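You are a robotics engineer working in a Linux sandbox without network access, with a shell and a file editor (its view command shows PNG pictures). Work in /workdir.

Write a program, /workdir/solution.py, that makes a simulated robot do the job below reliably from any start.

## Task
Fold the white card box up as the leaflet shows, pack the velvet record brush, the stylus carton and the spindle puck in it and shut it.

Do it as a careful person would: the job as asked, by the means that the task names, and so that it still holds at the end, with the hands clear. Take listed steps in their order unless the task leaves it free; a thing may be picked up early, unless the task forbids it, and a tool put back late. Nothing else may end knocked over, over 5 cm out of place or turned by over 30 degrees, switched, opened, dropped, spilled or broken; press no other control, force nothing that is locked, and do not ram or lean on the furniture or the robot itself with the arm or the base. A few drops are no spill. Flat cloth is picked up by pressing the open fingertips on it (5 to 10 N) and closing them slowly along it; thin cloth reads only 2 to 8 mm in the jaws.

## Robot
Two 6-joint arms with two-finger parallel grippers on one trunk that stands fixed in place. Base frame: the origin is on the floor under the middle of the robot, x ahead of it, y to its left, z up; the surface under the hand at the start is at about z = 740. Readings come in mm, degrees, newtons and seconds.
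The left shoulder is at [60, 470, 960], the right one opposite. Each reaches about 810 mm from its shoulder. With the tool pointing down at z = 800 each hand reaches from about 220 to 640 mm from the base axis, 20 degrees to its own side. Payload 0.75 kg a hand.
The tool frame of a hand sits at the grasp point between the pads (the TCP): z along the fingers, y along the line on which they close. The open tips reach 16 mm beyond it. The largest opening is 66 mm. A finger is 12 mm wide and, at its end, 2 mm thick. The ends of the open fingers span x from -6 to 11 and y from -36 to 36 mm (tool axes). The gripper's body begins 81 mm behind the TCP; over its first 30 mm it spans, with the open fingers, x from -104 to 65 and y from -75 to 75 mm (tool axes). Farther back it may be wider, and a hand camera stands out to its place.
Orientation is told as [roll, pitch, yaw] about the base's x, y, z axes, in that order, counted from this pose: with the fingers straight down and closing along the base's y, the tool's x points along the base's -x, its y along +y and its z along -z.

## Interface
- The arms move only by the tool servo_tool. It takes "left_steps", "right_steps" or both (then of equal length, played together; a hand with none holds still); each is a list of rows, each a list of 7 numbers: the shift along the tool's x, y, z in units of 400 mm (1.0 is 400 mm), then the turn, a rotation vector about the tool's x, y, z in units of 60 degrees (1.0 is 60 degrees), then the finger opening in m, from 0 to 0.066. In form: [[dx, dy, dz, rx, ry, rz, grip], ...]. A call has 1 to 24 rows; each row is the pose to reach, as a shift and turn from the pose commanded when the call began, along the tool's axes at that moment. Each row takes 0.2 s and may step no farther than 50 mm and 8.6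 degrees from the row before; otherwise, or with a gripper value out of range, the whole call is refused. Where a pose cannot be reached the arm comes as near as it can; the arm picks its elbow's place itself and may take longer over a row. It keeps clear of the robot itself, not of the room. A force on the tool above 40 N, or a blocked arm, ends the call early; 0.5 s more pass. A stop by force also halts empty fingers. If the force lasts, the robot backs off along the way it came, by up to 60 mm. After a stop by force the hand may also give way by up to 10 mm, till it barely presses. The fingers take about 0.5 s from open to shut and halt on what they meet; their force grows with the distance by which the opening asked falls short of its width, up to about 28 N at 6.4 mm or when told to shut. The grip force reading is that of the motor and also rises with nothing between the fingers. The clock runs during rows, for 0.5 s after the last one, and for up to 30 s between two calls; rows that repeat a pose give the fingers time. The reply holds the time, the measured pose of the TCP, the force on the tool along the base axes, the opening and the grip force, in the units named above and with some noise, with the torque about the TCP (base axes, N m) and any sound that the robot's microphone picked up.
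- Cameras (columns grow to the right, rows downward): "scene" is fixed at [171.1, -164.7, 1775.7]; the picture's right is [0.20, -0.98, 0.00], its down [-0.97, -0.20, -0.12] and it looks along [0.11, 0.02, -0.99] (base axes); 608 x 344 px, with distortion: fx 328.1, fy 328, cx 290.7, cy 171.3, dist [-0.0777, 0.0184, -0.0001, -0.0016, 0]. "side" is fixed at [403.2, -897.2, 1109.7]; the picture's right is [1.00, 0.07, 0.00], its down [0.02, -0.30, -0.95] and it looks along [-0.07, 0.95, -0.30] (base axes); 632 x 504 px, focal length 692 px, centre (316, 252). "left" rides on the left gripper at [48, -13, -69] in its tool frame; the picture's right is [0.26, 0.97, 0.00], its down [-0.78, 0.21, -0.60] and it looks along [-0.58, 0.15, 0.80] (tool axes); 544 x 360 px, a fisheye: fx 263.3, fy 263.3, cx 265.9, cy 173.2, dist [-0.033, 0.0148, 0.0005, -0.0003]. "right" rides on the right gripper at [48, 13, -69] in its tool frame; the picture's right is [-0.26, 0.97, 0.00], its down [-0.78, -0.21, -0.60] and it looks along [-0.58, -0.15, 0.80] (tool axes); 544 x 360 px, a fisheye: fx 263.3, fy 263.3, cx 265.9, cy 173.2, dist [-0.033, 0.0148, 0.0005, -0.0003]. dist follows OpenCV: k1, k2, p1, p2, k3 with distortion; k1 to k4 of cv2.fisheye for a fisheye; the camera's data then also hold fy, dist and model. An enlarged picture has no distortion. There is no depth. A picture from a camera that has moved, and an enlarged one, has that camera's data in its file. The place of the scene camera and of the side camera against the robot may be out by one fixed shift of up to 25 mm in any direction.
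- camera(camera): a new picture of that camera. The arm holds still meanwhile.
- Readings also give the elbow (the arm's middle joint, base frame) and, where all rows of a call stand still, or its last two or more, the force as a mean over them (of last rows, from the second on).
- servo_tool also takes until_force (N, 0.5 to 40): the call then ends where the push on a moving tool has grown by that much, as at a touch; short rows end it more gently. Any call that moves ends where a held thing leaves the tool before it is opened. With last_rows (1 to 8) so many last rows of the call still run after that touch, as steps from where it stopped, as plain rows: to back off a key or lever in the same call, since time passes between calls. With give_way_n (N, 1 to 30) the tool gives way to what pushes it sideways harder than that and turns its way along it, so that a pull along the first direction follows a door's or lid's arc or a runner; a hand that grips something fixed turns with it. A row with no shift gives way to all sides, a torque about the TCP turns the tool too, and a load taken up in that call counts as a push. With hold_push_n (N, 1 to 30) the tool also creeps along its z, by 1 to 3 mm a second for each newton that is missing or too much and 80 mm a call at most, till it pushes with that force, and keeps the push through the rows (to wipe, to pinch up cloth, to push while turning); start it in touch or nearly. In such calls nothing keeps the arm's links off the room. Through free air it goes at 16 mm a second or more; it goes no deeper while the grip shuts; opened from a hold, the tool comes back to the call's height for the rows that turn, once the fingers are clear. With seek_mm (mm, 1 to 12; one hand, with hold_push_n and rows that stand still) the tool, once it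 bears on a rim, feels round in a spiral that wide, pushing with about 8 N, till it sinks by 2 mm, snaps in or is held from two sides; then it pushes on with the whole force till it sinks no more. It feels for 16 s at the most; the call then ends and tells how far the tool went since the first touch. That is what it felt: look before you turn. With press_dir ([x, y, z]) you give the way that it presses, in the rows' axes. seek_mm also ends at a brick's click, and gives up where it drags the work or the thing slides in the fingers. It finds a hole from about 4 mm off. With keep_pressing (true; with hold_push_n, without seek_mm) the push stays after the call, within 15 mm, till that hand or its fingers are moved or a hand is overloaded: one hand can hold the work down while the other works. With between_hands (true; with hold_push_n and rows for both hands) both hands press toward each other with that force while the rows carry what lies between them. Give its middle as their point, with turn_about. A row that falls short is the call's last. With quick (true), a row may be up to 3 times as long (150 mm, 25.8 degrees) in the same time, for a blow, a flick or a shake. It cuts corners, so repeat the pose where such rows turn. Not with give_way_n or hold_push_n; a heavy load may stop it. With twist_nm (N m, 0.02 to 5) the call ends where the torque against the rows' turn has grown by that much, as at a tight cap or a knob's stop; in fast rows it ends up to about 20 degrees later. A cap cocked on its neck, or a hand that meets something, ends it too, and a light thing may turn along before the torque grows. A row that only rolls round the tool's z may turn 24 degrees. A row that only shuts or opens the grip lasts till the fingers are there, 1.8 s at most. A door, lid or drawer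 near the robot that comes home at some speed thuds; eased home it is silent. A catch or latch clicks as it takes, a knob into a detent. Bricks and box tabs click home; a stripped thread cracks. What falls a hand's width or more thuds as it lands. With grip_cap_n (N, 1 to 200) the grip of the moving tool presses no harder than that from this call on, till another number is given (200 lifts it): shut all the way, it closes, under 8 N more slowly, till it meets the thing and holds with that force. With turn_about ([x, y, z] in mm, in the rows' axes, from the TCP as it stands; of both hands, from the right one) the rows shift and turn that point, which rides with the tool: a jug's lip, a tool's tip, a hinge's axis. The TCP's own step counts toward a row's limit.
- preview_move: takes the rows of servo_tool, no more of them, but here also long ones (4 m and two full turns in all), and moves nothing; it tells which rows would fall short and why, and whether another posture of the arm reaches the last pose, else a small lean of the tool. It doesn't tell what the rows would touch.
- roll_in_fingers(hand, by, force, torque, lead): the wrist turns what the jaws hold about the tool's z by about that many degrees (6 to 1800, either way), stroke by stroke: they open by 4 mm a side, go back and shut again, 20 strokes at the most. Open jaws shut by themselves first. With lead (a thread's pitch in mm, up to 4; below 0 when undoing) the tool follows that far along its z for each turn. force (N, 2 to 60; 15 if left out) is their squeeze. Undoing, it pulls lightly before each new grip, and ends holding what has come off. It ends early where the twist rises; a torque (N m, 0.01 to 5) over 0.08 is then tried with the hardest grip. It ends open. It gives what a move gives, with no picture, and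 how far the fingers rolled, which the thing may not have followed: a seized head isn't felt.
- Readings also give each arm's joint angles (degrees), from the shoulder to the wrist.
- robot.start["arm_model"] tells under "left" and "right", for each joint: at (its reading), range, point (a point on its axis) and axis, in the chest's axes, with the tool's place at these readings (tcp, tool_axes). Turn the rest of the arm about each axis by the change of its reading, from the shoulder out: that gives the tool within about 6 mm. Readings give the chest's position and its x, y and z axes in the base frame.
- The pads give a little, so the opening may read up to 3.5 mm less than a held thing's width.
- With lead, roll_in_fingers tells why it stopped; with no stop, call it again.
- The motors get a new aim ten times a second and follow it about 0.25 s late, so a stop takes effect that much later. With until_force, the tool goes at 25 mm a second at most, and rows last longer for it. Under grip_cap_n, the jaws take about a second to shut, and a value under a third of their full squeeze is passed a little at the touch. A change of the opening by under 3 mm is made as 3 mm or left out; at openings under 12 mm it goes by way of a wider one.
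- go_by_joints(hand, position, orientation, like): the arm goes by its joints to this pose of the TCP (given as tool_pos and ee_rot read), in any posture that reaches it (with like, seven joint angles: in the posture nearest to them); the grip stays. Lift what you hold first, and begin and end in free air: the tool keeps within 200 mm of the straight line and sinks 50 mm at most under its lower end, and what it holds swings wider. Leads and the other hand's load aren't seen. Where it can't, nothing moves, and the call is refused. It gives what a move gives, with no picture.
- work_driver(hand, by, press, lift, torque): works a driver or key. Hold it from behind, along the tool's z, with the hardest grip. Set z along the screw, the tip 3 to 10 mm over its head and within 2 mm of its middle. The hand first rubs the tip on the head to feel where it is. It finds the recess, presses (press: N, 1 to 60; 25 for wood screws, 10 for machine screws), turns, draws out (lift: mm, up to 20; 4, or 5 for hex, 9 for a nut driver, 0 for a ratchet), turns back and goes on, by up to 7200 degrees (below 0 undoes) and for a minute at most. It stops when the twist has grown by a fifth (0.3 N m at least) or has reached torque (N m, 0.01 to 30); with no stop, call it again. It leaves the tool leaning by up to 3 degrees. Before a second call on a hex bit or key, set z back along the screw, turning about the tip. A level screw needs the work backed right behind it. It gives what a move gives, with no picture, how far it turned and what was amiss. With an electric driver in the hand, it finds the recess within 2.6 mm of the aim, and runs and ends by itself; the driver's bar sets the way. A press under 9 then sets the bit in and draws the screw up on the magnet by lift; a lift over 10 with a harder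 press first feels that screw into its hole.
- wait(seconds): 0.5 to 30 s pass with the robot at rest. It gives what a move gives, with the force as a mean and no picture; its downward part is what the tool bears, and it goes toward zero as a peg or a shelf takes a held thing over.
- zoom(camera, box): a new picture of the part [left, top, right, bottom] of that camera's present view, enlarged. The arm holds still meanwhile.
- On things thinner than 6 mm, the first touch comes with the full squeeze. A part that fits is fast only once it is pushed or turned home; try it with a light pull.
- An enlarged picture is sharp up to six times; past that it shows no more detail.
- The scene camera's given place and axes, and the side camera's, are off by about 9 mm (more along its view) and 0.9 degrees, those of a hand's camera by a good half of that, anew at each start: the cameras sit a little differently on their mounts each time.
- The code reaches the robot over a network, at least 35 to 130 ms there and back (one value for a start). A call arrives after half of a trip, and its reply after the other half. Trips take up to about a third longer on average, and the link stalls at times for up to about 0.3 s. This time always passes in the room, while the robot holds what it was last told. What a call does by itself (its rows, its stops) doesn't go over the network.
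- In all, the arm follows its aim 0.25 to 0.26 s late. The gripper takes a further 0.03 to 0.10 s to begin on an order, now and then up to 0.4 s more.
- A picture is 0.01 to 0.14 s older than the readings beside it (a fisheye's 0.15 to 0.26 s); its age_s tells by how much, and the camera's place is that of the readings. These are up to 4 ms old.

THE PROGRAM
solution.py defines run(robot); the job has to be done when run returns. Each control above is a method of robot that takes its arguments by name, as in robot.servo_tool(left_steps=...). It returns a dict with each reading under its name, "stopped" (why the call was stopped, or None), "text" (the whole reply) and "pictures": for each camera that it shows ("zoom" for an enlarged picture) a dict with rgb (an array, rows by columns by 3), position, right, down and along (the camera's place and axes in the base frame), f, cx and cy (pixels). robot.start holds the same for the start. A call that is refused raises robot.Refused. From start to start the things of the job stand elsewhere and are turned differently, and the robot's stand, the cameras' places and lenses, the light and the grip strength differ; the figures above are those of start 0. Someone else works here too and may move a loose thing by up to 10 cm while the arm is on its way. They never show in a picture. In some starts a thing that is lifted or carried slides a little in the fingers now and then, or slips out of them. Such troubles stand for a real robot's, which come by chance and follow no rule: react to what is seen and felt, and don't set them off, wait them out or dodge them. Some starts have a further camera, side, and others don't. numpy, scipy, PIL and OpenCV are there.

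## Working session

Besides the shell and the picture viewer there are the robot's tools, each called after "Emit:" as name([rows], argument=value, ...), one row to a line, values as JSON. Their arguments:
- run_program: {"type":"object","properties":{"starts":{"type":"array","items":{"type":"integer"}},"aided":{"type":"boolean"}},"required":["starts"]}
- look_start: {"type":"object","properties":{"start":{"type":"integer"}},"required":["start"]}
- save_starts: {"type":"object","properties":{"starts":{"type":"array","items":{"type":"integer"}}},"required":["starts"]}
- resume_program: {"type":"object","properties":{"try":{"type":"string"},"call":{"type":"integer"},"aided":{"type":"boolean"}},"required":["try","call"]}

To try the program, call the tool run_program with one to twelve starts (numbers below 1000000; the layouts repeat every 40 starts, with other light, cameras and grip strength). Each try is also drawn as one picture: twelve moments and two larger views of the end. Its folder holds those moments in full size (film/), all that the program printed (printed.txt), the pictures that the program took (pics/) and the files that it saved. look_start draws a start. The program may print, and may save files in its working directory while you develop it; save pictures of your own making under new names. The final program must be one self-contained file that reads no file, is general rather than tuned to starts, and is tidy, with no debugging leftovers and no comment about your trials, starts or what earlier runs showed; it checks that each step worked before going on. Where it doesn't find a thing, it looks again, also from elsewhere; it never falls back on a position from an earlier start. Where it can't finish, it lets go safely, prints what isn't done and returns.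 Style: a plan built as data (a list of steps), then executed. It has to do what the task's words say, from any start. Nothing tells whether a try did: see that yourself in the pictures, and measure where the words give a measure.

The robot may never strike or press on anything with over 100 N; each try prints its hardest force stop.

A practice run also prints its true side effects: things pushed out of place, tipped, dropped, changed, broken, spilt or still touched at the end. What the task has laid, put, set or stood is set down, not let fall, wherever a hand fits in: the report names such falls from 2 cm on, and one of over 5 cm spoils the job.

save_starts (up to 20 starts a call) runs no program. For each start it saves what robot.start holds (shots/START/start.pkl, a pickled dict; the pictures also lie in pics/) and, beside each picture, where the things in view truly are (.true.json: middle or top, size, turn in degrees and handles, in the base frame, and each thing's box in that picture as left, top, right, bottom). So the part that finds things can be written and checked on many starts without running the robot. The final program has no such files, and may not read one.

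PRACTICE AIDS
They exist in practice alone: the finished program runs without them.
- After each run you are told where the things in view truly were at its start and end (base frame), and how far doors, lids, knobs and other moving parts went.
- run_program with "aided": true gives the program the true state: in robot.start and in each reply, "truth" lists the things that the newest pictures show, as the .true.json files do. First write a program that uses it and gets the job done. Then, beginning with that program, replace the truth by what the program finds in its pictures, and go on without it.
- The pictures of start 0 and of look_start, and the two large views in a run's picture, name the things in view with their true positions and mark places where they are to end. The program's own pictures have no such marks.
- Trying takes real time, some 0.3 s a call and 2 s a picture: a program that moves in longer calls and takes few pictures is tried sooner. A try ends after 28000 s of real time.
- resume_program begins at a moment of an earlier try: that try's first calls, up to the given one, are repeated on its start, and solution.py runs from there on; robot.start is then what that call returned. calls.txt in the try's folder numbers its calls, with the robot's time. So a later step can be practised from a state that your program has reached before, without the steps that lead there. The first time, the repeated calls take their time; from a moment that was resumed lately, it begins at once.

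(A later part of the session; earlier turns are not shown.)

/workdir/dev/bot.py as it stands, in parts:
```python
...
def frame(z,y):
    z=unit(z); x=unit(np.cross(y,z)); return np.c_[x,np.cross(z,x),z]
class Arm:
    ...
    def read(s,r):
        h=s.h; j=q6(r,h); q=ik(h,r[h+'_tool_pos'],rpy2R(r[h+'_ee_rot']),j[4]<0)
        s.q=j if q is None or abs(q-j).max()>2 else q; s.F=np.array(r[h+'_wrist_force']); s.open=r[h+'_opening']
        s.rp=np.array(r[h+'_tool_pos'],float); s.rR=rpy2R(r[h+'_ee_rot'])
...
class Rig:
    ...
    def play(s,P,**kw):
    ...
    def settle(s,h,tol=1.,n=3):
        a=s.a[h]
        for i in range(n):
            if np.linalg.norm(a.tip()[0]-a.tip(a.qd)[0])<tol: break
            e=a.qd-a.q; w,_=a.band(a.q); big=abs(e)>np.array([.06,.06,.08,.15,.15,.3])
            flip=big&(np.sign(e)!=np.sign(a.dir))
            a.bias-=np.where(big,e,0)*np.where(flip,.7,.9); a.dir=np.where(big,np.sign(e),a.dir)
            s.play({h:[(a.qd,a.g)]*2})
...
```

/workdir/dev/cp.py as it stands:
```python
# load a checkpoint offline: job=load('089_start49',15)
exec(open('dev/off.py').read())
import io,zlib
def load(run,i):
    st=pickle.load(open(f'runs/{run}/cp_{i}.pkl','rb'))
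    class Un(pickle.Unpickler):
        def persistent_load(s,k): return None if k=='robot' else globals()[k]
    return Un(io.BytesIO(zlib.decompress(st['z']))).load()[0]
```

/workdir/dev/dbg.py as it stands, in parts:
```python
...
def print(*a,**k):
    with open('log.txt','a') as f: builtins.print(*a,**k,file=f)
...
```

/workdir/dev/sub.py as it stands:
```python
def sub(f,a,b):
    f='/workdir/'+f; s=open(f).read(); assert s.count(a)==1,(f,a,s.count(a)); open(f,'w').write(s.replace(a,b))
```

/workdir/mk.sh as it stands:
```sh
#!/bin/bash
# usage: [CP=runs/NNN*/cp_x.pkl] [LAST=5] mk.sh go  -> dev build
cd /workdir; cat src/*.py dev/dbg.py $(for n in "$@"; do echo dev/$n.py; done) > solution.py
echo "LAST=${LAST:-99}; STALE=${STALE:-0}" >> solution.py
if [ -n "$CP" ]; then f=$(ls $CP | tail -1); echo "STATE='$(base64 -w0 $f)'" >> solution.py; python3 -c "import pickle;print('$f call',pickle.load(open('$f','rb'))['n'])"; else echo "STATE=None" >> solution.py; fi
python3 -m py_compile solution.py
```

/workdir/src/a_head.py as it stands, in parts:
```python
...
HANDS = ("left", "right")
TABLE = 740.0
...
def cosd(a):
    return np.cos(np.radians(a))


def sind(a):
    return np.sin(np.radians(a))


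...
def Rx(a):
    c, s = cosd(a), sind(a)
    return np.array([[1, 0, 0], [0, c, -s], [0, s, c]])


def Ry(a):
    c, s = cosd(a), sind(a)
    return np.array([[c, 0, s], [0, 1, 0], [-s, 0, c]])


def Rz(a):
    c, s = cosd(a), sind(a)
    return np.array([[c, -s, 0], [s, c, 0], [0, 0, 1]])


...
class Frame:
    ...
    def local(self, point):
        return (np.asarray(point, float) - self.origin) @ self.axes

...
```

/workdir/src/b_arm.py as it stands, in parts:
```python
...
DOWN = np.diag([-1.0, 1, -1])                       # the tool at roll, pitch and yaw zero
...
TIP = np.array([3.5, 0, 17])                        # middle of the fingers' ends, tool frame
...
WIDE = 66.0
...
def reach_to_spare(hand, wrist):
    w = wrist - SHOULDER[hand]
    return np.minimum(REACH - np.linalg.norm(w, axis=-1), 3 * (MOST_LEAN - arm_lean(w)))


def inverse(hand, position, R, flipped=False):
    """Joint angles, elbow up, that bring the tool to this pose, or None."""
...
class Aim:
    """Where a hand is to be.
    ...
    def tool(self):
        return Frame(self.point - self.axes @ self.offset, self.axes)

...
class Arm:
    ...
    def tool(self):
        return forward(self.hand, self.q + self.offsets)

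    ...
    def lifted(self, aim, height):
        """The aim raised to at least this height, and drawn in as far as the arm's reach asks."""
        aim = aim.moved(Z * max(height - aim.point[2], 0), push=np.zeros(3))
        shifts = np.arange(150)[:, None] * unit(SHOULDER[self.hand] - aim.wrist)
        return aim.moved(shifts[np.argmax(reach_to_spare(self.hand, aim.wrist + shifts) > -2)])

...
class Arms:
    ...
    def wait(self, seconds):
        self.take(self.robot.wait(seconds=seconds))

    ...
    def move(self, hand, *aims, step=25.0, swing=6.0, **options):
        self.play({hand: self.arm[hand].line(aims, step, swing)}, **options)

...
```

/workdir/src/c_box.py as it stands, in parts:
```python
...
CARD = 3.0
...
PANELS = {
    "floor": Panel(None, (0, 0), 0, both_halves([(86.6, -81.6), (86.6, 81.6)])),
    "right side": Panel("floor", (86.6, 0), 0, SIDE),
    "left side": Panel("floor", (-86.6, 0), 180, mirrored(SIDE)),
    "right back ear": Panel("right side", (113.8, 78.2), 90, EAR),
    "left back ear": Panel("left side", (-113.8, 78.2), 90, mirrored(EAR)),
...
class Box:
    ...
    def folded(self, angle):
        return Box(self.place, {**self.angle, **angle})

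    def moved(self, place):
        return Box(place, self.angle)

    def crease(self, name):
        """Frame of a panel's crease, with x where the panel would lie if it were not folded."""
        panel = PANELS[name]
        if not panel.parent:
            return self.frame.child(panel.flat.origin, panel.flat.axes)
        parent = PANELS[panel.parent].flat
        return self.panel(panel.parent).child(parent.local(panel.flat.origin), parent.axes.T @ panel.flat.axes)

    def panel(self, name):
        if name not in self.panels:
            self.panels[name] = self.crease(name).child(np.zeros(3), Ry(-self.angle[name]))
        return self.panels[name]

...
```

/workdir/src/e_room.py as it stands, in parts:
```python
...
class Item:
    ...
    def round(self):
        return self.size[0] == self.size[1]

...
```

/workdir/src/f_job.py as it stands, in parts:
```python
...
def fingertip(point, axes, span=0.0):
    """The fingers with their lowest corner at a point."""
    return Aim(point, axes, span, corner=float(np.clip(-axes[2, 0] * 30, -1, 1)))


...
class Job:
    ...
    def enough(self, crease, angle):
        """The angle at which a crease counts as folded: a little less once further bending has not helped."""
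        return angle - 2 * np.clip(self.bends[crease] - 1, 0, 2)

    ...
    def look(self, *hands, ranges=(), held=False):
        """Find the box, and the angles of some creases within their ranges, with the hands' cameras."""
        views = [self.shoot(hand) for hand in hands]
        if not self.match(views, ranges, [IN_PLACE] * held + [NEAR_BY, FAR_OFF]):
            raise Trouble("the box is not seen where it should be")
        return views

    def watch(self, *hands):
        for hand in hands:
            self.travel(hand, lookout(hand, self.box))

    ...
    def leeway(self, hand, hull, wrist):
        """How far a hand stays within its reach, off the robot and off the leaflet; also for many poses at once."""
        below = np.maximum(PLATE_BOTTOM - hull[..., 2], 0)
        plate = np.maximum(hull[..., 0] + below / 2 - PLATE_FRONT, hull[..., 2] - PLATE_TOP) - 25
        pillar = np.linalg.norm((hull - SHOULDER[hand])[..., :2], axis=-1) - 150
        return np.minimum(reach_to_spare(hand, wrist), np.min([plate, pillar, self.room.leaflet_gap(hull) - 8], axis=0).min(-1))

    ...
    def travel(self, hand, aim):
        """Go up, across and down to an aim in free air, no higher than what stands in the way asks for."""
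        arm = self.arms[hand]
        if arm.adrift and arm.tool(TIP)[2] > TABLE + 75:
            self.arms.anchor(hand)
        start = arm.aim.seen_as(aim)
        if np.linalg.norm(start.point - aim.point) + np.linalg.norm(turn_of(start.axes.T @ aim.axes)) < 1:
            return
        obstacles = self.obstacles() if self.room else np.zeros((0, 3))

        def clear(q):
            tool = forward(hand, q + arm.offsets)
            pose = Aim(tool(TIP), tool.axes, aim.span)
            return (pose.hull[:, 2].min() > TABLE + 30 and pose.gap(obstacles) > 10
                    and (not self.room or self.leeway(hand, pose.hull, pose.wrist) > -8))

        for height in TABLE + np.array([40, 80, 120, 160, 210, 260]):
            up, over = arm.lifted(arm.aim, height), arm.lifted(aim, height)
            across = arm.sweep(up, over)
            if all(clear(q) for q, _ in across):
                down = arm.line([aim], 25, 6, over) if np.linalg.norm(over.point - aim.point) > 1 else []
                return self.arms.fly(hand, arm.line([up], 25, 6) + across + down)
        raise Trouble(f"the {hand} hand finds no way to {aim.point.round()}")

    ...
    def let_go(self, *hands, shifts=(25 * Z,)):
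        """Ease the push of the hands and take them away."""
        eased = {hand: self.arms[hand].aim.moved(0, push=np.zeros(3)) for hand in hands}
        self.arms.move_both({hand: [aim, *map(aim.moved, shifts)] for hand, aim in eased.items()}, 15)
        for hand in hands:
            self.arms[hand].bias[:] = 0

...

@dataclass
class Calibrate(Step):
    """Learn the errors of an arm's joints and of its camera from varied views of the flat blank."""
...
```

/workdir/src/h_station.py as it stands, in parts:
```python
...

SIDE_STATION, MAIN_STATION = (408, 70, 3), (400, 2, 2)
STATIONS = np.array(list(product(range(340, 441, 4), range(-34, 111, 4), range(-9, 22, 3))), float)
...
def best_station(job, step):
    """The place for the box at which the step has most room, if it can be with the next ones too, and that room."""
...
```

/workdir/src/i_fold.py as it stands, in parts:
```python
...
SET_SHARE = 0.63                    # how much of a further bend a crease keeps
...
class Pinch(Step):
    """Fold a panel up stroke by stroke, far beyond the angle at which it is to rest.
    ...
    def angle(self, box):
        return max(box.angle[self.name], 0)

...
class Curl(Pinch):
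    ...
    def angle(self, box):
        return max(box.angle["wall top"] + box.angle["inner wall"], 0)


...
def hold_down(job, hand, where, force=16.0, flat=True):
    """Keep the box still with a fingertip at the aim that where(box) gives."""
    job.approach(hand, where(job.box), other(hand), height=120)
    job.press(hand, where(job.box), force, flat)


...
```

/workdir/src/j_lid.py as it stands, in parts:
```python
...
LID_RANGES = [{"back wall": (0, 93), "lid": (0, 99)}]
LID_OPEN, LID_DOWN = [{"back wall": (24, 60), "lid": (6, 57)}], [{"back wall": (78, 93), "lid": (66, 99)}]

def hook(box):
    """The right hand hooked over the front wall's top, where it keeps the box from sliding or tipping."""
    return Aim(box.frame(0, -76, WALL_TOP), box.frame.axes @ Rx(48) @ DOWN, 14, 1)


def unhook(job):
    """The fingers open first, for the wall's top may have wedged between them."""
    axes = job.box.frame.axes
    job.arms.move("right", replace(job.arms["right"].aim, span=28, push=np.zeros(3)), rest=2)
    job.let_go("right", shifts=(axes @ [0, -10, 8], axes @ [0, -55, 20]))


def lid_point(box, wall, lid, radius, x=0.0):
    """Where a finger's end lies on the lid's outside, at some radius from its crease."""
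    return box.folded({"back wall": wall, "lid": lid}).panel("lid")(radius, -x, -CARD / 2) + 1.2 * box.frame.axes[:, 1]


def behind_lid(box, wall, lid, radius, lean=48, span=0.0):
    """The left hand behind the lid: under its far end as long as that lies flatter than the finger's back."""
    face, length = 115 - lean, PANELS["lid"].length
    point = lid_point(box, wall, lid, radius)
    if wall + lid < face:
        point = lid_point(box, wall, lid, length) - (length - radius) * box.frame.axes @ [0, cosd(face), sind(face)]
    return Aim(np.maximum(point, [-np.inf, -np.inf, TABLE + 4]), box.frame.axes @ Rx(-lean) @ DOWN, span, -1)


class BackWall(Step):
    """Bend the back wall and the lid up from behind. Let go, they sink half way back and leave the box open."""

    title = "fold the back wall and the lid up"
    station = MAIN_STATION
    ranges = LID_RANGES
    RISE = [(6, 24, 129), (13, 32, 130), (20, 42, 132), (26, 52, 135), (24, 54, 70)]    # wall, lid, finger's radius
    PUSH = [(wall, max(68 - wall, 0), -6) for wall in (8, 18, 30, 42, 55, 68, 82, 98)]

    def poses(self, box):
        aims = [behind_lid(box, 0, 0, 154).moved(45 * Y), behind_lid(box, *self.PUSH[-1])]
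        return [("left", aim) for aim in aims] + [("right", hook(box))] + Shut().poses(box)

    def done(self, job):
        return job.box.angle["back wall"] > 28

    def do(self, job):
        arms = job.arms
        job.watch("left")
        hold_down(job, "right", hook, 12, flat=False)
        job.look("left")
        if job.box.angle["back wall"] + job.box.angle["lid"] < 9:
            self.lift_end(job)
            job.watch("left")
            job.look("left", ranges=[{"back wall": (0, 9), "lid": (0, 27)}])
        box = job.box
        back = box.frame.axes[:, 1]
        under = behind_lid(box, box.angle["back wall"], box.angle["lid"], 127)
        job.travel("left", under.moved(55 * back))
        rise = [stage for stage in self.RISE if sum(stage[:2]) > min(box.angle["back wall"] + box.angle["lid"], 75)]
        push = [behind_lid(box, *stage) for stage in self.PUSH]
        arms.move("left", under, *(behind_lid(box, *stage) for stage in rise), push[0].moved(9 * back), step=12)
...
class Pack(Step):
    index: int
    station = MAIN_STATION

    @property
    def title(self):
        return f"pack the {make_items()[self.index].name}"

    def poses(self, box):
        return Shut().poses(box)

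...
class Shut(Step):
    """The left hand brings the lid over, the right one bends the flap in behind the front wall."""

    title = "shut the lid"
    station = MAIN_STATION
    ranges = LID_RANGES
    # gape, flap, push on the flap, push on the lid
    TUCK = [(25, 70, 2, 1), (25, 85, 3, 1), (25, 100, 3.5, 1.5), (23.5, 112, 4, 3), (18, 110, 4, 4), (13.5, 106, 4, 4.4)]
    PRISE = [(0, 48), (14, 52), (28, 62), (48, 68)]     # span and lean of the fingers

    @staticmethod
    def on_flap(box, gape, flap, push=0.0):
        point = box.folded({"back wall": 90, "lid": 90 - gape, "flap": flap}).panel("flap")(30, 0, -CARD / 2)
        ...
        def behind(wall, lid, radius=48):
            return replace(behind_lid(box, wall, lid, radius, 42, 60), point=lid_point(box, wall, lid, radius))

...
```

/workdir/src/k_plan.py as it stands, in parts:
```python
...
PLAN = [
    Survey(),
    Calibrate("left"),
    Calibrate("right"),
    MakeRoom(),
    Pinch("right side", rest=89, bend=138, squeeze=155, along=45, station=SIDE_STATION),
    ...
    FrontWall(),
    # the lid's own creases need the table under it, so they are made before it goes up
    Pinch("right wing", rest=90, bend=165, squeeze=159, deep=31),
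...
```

```bash
cd /workdir && cat > dev/ed50.py <<'EOF'
from sub import sub
f='src/j_lid.py'
s=open('/workdir/'+f).read()
a=s.index('def behind_lid'); b=s.index('@dataclass\nclass Pack')
new='''def behind_lid(box, wall, lid, radius, lean=48, span=0.0):
    """The left hand behind the lid: under its far end as long as that lies flatter than the finger's back."""
    face, length = 115 - lean, PANELS["lid"].length
    point = lid_point(box, wall, lid, radius)
    if wall + lid < face:
        point = lid_point(box, wall, lid, length) - (length - radius) * box.frame.axes @ [0, cosd(face), sind(face)]
    return Aim(np.maximum(point, [-np.inf, -np.inf, TABLE + 4]), box.frame.axes @ Rx(-lean) @ DOWN, span, -1)


class BackWall(Step):
    """Bend the back wall and the lid up from behind. Let go, they sink half way back and leave the box open."""

    title = "fold the back wall and the lid up"
    station = LID_STATION
    ranges = LID_RANGES
    RISE = [(1, 3), (2, 10), (4, 20), (8, 28), (13, 34), (20, 42), (26, 52)]        # wall, lid
    PUSH = [(wall, max(68 - wall, 0), -6) for wall in (8, 18, 30, 42, 55, 68, 82, 98)]

    @staticmethod
    def under_rim(box, wall, lid, curl=0.0, push=0.0):
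        """The back of the shut fingers under the rim of the flap, which they bend a little further."""
        box = box.folded({"back wall": wall, "lid": lid, "flap": box.angle["flap"] + curl})
        face, axes = max(67, wall + lid + box.angle["flap"]), box.frame.axes
        point = box.panel("flap")(PANELS["flap"].length, 0, -CARD / 2) - 24 * axes @ [0, cosd(face), sind(face)]
        point += max(TABLE + 3.5 - point[2], 0) * axes @ [0, 0.42, 1]
        return Aim(point, axes @ Rx(-48) @ DOWN, 0, -1, push=-push * axes[:, 1])

    def poses(self, box):
        aims = [self.under_rim(box, 0, 0).moved(25 * Y), behind_lid(box, *self.PUSH[-1])]
        later = [pose for step in PLAN[PLAN.index(self) + 1:] for pose in step.poses(box)]
        return [("left", aim) for aim in aims] + [("right", hook(box))] + later

    def done(self, job):
        return job.box.angle["back wall"] > 28

    def do(self, job):
        arms = job.arms
        job.watch("left")
        hold_down(job, "right", hook, 12, flat=False)
        job.look("left")
        box = job.box
        back, start = box.frame.axes[:, 1], (box.angle["back wall"], box.angle["lid"])
        job.travel("left", self.under_rim(box, *start).moved(25 * back))
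        arms.settle("left")
        rise = [stage for stage in self.RISE if sum(stage) > min(sum(start), 75)]
        push = [behind_lid(box, *stage) for stage in self.PUSH]
        arms.move("left", self.under_rim(box, *start, 0, 1.5), *(self.under_rim(box, *stage, 6, 1.5) for stage in rise), step=8)
        arms.move("left", behind_lid(box, 26, 52, 135), behind_lid(box, 24, 54, 70), push[0].moved(9 * back), step=12)
        arms.move("left", *push, step=6, rest=10)
        arms.move("left", *push[:2:-1], push[3].moved(110 * back + 10 * Z), step=12)
        unhook(job)
        job.watch(*HANDS)
        job.look(*HANDS, ranges=LID_OPEN + [{"flap": (4, 50)}])


@dataclass
class Wing(Step):
    """Fold a wing of the raised lid in while the other hand holds the box down.

    The left hand reaches down along the wing's crease. It first turns the wing by its faces, then squeezes it against the lid.
    """
    name: str
    rest: float                     # the least angle at which it is to rest
    bend: float
    station = LID_STATION
    TURN = 128

    def __post_init__(self):
        self.title, self.ranges = f"fold the {self.name} in", LID_OPEN + [{self.name: (0, 104)}]
        self.side = np.sign(PANELS[self.name].crease[0])

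    @staticmethod
    def holder(box):
        return fingertip(box.frame(0, 10, CARD), box.frame.axes @ Rz(-100) @ Ry(22) @ DOWN)

    def aim(self, frame, across, inside, lean, flip, span, finger=0, **rest):
        """The hand leaning outward, with its camera toward the lid's middle (flip 1) or away from it (-1)."""
        axes = frame.axes @ Rz(-self.side * lean) @ Rx(-90 * self.side) @ Rz(90 - 90 * flip) @ DOWN
        return Aim(frame(across, 21 * self.side, inside), axes, span, -finger * flip * self.side, abs(finger) * flip, **rest)

    def by_faces(self, box, angle, span=CARD, **rest):
        return self.aim(box.folded({self.name: angle}).panel(self.name), 30, 0, 18, 1, span, **rest)

    def astride(self, box, angle, play=0.0, radius=33.0):
        """One finger on the wing's outside, the other behind the lid with some play."""
        across, inside = radius * cosd(angle) + 1.5 * sind(angle), radius * sind(angle) - 1.5 * cosd(angle)
        return self.aim(box.crease(self.name), across + 5, inside, 12, -1, min(inside + CARD / 2 + play, WIDE), 1)

    def poses(self, box):
        box = box.folded(LID_AT_REST)
        aims = [self.by_faces(box, 0, 30), self.by_faces(box, self.TURN), self.astride(box, 35, 25, 42), self.astride(box, self.bend)]
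        return [("left", aim) for aim in aims] + [("right", self.holder(box))]

    def done(self, job):
        return job.box.angle[self.name] >= job.enough(self.name, self.rest)

    def do(self, job):
        bend = self.bend
        job.watch("left")
        hold_down(job, "right", self.holder, 22)
        job.look("left", held=True)
        for _ in range(5):
            start = job.box.angle[self.name]
            squeezed = start > 50
            if squeezed:
                self.squeeze(job, bend)
            else:
                self.turn_in(job)
            job.bends[self.name] += squeezed
            job.watch("left")
            job.look("left", ranges=[{self.name: (start - 8, 104)}], held=True)
            if self.done(job):
                break
            bend = min(bend + squeezed * (self.rest + 3 - job.box.angle[self.name]) / SET_SHARE, 172)
        job.let_go("right")

    def turn_in(self, job):
        arms, box, start = job.arms, job.box, job.box.angle[self.name]
        first = self.by_faces(box, start, 30)
        job.travel("left", arms["left"].lifted(first.moved(-35 * first.axes[:, 2]), 0))
        arms.move("left", first, step=10)
        arms.settle("left")
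        arms.move("left", self.by_faces(box, start, grip=0), rest=4, grip_cap_n=200)
        arms.move("left", *(self.by_faces(box, angle, grip=0) for angle in np.linspace(start, self.TURN, 12)), rest=6)
        arms.move("left", *(self.by_faces(box, angle, grip=0) for angle in np.linspace(self.TURN, 70, 6)))
        last = self.by_faces(box, 70, 26)
        arms.move("left", last, rest=3)
        arms.move("left", arms["left"].lifted(last.moved(-45 * last.axes[:, 2]), 0), step=12)

    def squeeze(self, job, bend):
        arms, box, start = job.arms, job.box, job.box.angle[self.name]
        first = self.astride(box, start - 30, 25, 42)
        job.travel("left", arms["left"].lifted(first.moved(-35 * first.axes[:, 2]), 0))
        arms.move("left", first, step=10)
        arms.settle("left")
        arms.move("left", *(self.astride(box, angle, 14) for angle in np.linspace(start, 115, 5)), step=6)
        arms.move("left", *(self.astride(box, angle, play) for angle, play in ((120, 9), (123, 4), (125, 0))), step=4)
        arms.move("left", *(self.astride(box, angle) for angle in np.linspace(125, bend, 7)[1:]), step=4, rest=3, grip_cap_n=14)
        arms.wait(4)
        arms.move("left", *(self.astride(box, angle, 2) for angle in (150, 135, 120)), self.astride(box, 100, 12),
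                  self.astride(box, 60, 25, 42), step=8, grip_cap_n=200)


@dataclass
class Flap(Step):
    """Take the flap by its faces and turn it in; the lid leans back meanwhile, for the wrist bends no further."""
    rest: float                     # the least angle at which it is to rest
    bend: float
    title = "fold the flap in"
    station = LID_STATION
    ranges = LID_OPEN + [{"flap": (0, 80)}]

    @staticmethod
    def by_faces(box, angles, span=CARD, **rest):
        flap = box.folded(dict(zip(("back wall", "lid", "flap"), angles))).panel("flap")
        return Aim(flap(20, 0, 0), flap.axes @ Ry(90) @ Rz(-90) @ DOWN, span, **rest)

    def poses(self, box):
        aims = [self.by_faces(box, angles) for angles in ((42, 34, 17), (28, 10, self.bend), (40, 28, 55))]
        return [("left", aim) for aim in aims] + [("right", hook(box))]

    def done(self, job):
        return job.box.angle["flap"] >= job.enough("flap", self.rest)

    def do(self, job):
        bend = self.bend
        job.watch("left")
        hold_down(job, "right", hook, 12, flat=False)
        job.look("left", held=True)
        for _ in range(4):
            self.turn_in(job, bend)
            job.bends["flap"] += 1
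            job.watch("left")
            job.look("left", ranges=self.ranges, held=True)
            if self.done(job):
                break
            bend += min((self.rest + 3 - job.box.angle["flap"]) / SET_SHARE, 10)
        unhook(job)

    def turn_in(self, job, bend):
        arms, box = job.arms, job.box
        start = np.array([box.angle[name] for name in ("back wall", "lid", "flap")])
        bent, eased = (28, 10, bend), (min(start[0], 42), min(start[1] - 3, 30), 55)
        first, last = self.by_faces(box, start, 40), self.by_faces(box, eased, 50)
        job.travel("left", arms["left"].lifted(first.moved(-40 * first.axes[:, 2]), 0))
        arms.move("left", first, step=10)
        arms.settle("left")
        arms.move("left", self.by_faces(box, start, grip=0), rest=4, grip_cap_n=200)
        arms.move("left", *(self.by_faces(box, angles, grip=0) for angles in np.linspace(start, bent, 12)), step=12, rest=6)
        arms.move("left", *(self.by_faces(box, angles, grip=0) for angles in np.linspace(bent, eased, 8)), step=15)
        arms.move("left", last, rest=3)
        arms.move("left", arms["left"].lifted(last.moved(-40 * last.axes[:, 2]), 0), step=12)


'''
open('/workdir/'+f,'w').write(s[:a]+new+s[b:])
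sub(f,'''LID_OPEN, LID_DOWN =''','''LID_AT_REST = {"back wall": 42, "lid": 35}
LID_OPEN, LID_DOWN =''')
sub(f,'''    index: int
    station = MAIN_STATION''','''    index: int
    station = LID_STATION''')
sub(f,'''    title = "shut the lid"
    station = MAIN_STATION''','''    title = "shut the lid"
    station = LID_STATION''')
sub('src/h_station.py','SIDE_STATION, MAIN_STATION = (408, 70, 3), (400, 2, 2)','SIDE_STATION, MAIN_STATION, LID_STATION = (408, 70, 3), (400, 2, 2), (364, 20, 2)')
sub('src/f_job.py','[40, 80, 120, 160, 210, 260]','[40, 80, 120, 160, 210, 260, 290]')
s=open('/workdir/src/k_plan.py').read()
a=s.index('    # the lid\'s own'); b=s.index('    Pack(0)')
open('/workdir/src/k_plan.py','w').write(s[:a]+'''    Pinch("flap", rest=11, bend=45, station=LID_STATION),
    BackWall(),
    Wing("right wing", rest=90, bend=163),
    Wing("left wing", rest=90, bend=163),
    Flap(rest=50, bend=105),
'''+s[b:])
EOF
cd dev && python3 ed50.py && cd .. && cat > dev/t52.py <<'EOF'
exec(open('dev/cp.py').read())
for run in ('115_start552','115_start550','094_start135','115_start559','115_start566'):
    job=load(run,11); print(run,job.box.place)
    for i in (12,13): print(i,best_station(job,PLAN[i]))
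    box=job.box.moved(best_station(job,PLAN[13])[0]).folded({'flap':17})
    if run in('115_start550',):
      for st in PLAN[12:18]:
        for h,a in st.poses(box)[:6]:
            q=inverse(h,a.tool.origin,a.axes); print(st.title[:18],h[0],None if q is None else q.round(),'lee %.0f reach %.0f'%(job.leeway(h,a.hull,a.wrist),reach_to_spare(h,a.wrist)),box.frame.local(a.point).round(),box.frame.local(a.tool(TIP)).round(),(box.frame.axes.T@a.axes[:,0]).round(1),(box.frame.axes.T@a.axes[:,2]).round(1))
EOF
python3 dev/t52.py
```

```text
115_start552 [374.79  29.07  -7.05]
12 (array([364.,  18.,   3.]), np.float64(41.78125))
13 (array([364.,  18.,   3.]), np.float64(17.20313079658945))
115_start550 [391.96  10.15   3.12]
12 (array([364.,  22.,   3.]), np.float64(38.125))
13 (array([360.,  18.,   3.]), np.float64(13.875))
fold the flap l [ 23.  21. 129.   5.  28.  22.] lee 72 reach 129 [ -0. 285.   3.] [ -0. 318.   1.] [-1. -0.  0.] [-0. -0. -1.]
fold the flap l [ 25.  11. 127.   0.  41.  28.] lee 72 reach 159 [ -0. 285.  61.] [ -0. 318.  61.] [-1. -0.  0.] [-0. -0. -1.]
fold the flap l [ 40.  31. 113. -25.  60.  60.] lee 75 reach 101 [ -0. 285.   3.] [ -0. 313.  19.] [-1.  0. -0.] [ 0.   0.5 -0.9]
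fold the back wall l [-12.  33. 133.  69.  52. -72.] lee 66 reach 94 [  1. 353.   4.] [  1. 353.   4.] [-1. -0.  0.] [-0.  -0.7 -0.7]
fold the back wall l [ 36.  30. 118.  95.  35. -45.] lee 82 reach 102 [ 0. 78. 48.] [ 0. 78. 48.] [-1. -0.  0.] [-0.  -0.7 -0.7]
fold the back wall r [ 38.  34. 108.  84.  38. -36.] lee 90 reach 90 [  0. -76.  56.] [  0. -81.  51.] [-1. -0.  0.] [ 0.   0.7 -0.7]
fold the back wall l [28. 41. 61. 20. 88. 26.] lee 14 reach 49 [112. 147. 148.] [112. 147. 148.] [-1.   0.1  0.3] [-0.3 -0.2 -0.9]
fold the back wall l [ 47.  24.  86. -10.  64. -73.] lee 114 reach 116 [ 64. 124. 154.] [ 64. 124. 154.] [0.6 0.8 0.1] [ 0.2  0.  -1. ]
fold the back wall l [  28.   37.   66.   17.   81. -153.] lee 60 reach 60 [122. 124. 154.] [127. 148. 147.] [ 1.  -0.  -0.2] [-0.2 -0.2 -1. ]
fold the right win l [28. 41. 61. 20. 88. 26.] lee 14 reach 49 [112. 147. 148.] [112. 147. 148.] [-1.   0.1  0.3] [-0.3 -0.2 -0.9]
fold the right win l [ 47.  24.  86. -10.  64. -73.] lee 114 reach 116 [ 64. 124. 154.] [ 64. 124. 154.] [0.6 0.8 0.1] [ 0.2  0.  -1. ]
fold the right win l [  28.   37.   66.   17.   81. -153.] lee 60 reach 60 [122. 124. 154.] [127. 148. 147.] [ 1.  -0.  -0.2] [-0.2 -0.2 -1. ]
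fold the right win l [  33.   27.   84.   18.   73. -151.] lee 110 reach 110 [ 56. 136. 151.] [ 61. 142. 148.] [ 1.  -0.  -0.2] [-0.2 -0.2 -1. ]
fold the right win r [ 55.  48.  77.  17.  37. 140.] lee 48 reach 48 [-0. 10.  3.] [ 1. 15.  5.] [0.2 0.9 0.4] [ 0.1  0.4 -0.9]
fold the left wing l [ 68.  -3. 128. -21.  38. -92.] lee 35 reach 201 [-112.  147.  148.] [-112.  147.  148.] [1.  0.1 0.3] [ 0.3 -0.2 -0.9]
fold the left wing l [51. 20. 93.  8. 75. -2.] lee 83 reach 133 [-64. 124. 154.] [-64. 124. 154.] [-0.6  0.8  0.1] [-0.2  0.  -1. ]
fold the left wing l [ 65.  -3. 127. -10.  40.  77.] lee 23 reach 202 [-122.  124.  154.] [-127.  148.  147.] [-1.  -0.  -0.2] [ 0.2 -0.2 -1. ]
fold the left wing l [ 55.   3. 120.  -5.  40.  63.] lee 86 reach 184 [-56. 136. 151.] [-61. 142. 148.] [-1.  -0.  -0.2] [ 0.2 -0.2 -1. ]
fold the left wing r [ 55.  48.  77.  17.  37. 140.] lee 48 reach 48 [-0. 10.  3.] [ 1. 15.  5.] [0.2 0.9 0.4] [ 0.1  0.4 -0.9]
fold the flap in l [46. 15. 89. -2. 78. 49.] lee 126 reach 126 [ -0. 157. 207.] [ -0. 157. 207.] [-1. -0. -0.] [ 0.   0.1 -1. ]
fold the flap in l [ 52.  39.  82. -28. 105.  60.] lee 76 reach 76 [ -0. 234. 133.] [ -0. 234. 133.] [-1.  0. -0.] [ 0.   0.8 -0.6]
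fold the flap in l [ 53.  32.  71. -18. 105.  56.] lee 73 reach 73 [ -0. 169. 195.] [ -0. 169. 195.] [-1.  0. -0.] [ 0.   0.5 -0.8]
fold the flap in r [ 38.  34. 108.  84.  38. -36.] lee 90 reach 90 [  0. -76.  56.] [  0. -81.  51.] [-1. -0.  0.] [ 0.   0.7 -0.7]
pack the velvet re l [ 25.  21. 128.  80.  37. -42.] lee 78 reach 128 [ -0. 148.  78.] [ -0. 171.  58.] [-1. -0.  0.] [-0.  -0.7 -0.7]
pack the velvet re l [ 40.  29. 113.  78.  30. -25.] lee 83 reach 107 [-0. 41. 78.] [-0. 63. 58.] [-1. -0.  0.] [-0.  -0.7 -0.7]
pack the velvet re r [ 38.  34. 108.  84.  38. -36.] lee 90 reach 90 [  0. -76.  56.] [  0. -81.  51.] [-1. -0.  0.] [ 0.   0.7 -0.7]
pack the velvet re r [ 41.  25. 102.  46.  39.   5.] lee 96 reach 117 [  0. -86. 106.] [  0. -86. 106.] [-1. -0.  0.] [-0.   0.6 -0.8]
pack the velvet re r [54. 43. 72.  0. 65. 51.] lee 64 reach 64 [ -0. -78.  56.] [ -0. -68.  56.] [-1. -0.  0.] [ 0.  0. -1.]
pack the velvet re r [58. 55. 46.  0. 79. 58.] lee 19 reach 19 [ 0.  0. 70.] [ 0.  0. 70.] [-1.   0.1  0. ] [ 0.  0. -1.]
094_start135 [411.01   2.79   1.54]
12 (array([396.,   2.,   3.]), np.float64(14.248068260829655))
13 (array([400.,  -2.,   6.]), np.float64(13.368032556684966))
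115_start559 [414.65   3.58   2.09]
12 (array([364.,  18.,   3.]), np.float64(45.248068260829655))
13 (array([364.,  18.,   3.]), np.float64(17.20313079658945))
115_start566 [407.41 -25.45   1.68]
12 (array([364.,  18.,   3.]), np.float64(58.0))
13 (array([364.,  18.,   3.]), np.float64(17.20313079658945))
```

```bash
cd /workdir; CP='runs/115_start552/cp_11.pkl' LAST=14 ./mk.sh go
```

```text
runs/115_start552/cp_11.pkl call 556
```

Emit:
resume_program(try="115_start552", call=556, aided=true)

```text
start 552: the program ran to its end; ended at 1854 s after 199 calls; force stops 0; side effects: none; picture: runs/120_start552/film.png
truly, at the start (base frame, mm): white card box middle [279.0, 93.0, 741.0], turned -34.0 degrees; velvet record brush middle [469.0, -354.0, 750.0], turned 12.0 degrees; white card box inside top [280.0, 95.0, 743.0], turned -34.0 degrees; stylus carton middle [418.0, -163.0, 749.0], turned -100.0 degrees; spindle puck middle [437.0, -95.0, 748.0], turned 105.0 degrees; white card box back wall middle [340.0, 183.0, 741.0], turned to -0.0 degrees (shut 90.0, open 0.0); white card box right side middle [373.0, 30.0, 741.0], turned to -0.0 degrees (shut 90.0, open 0.0); white card box right back ear middle [433.0, 118.0, 741.0], turned to 0.0 degrees (shut 90.0, open 0.0); white card box left side middle [186.0, 157.0, 741.0], turned to -0.0 degrees (shut 90.0, open 0.0); white card box left back ear middle [246.0, 246.0, 741.0], turned to 0.0 degrees (shut 90.0, open 0.0); white card box front wall middle [218.0, 4.0, 741.0], turned to -0.0 degrees (shut 90.0, open 0.0); white card box lid middle [398.0, 268.0, 741.0], turned to 0.0 degrees (shut 90.0, open 0.0); white card box right front ear middle [312.0, -59.0, 741.0],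 turned to -0.0 degrees (shut 90.0, open 0.0); white card box right lid wing middle [485.0, 213.0, 741.0], turned to 0.0 degrees (shut 90.0, open 0.0); white card box wall top middle [201.0, -21.0, 741.0], turned to -0.0 degrees (shut 90.0, open 0.0); white card box left lid wing middle [315.0, 328.0, 741.0], turned to 0.0 degrees (shut 90.0, open 0.0)
truly, at the end (base frame, mm): white card box middle [385.0, 100.0, 741.0], turned -1.0 degrees; velvet record brush middle [469.0, -354.0, 750.0], turned 12.0 degrees; white card box inside top [385.0, 102.0, 743.0], turned -1.0 degrees; stylus carton middle [521.0, -269.0, 749.0], turned -89.0 degrees; spindle puck middle [367.0, -332.0, 748.0], turned 103.0 degrees; white card box lid flap middle [387.0, 276.0, 941.0], turned to 15.3 degrees (shut 90.0, open 0.0); white card box wall top middle [383.0, 22.0, 795.0], turned to 90.0 degrees (shut 90.0, open 0.0); white card box lid middle [387.0, 249.0, 847.0], turned to 32.1 degrees (shut 90.0, open 0.0); white card box front wall middle [383.0, 19.0, 768.0], turned to 89.5 degrees (shut 90.0, open 0.0); white card box inner wall middle [384.0, 26.0, 768.0], turned to 89.2 degrees (shut 90.0, open 0.0); white card box right front ear middle [441.0, 21.0, 768.0], turned to 89.6 degrees (shut 90.0, open 0.0); white card box left lid wing middle [284.0, 251.0, 850.0], turned to 0.1 degrees (shut 90.0, open 0.0); white card box right lid wing middle [465.0, 230.0, 857.0], turned to 98.6 degrees (shut 90.0, open 0.0); white card box right side middle [471.0, 99.0, 768.0], turned to 90.1 degrees (shut 90.0, open 0.0); white card box left side middle [298.0, 102.0, 768.0], turned to 90.1 degrees (shut 90.0, open 0.0); white card box back wall middle [386.0, 203.0, 758.0],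 turned to 38.6 degrees (shut 90.0, open 0.0)
truly, parts that move: white card box back wall turns from 90 (shut) to 0 (open) degrees: -0 at the start, -0.7 to 90.6 on the way, 38.6 at the end; white card box right side turns from 90 (shut) to 0 (open) degrees: -0 at the start, -0 to 158.6 on the way, 90.1 at the end; white card box right back ear turns from 90 (shut) to 0 (open) degrees: 0 at the start, -72.5 to 167.7 on the way, 92.6 at the end; white card box left side turns from 90 (shut) to 0 (open) degrees: -0 at the start, -0 to 158.5 on the way, 90.1 at the end; white card box left back ear turns from 90 (shut) to 0 (open) degrees: 0 at the start, -70.8 to 168.4 on the way, 92.7 at the end; white card box front wall turns from 90 (shut) to 0 (open) degrees: -0 at the start, -0.1 to 90.5 on the way, 89.5 at the end; white card box lid turns from 90 (shut) to 0 (open) degrees: 0 at the start, -0.2 to 53.2 on the way, 32.1 at the end; white card box right front ear turns from 90 (shut) to 0 (open) degrees: -0 at the start, -72.5 to 157.1 on the way, 89.6 at the end
```

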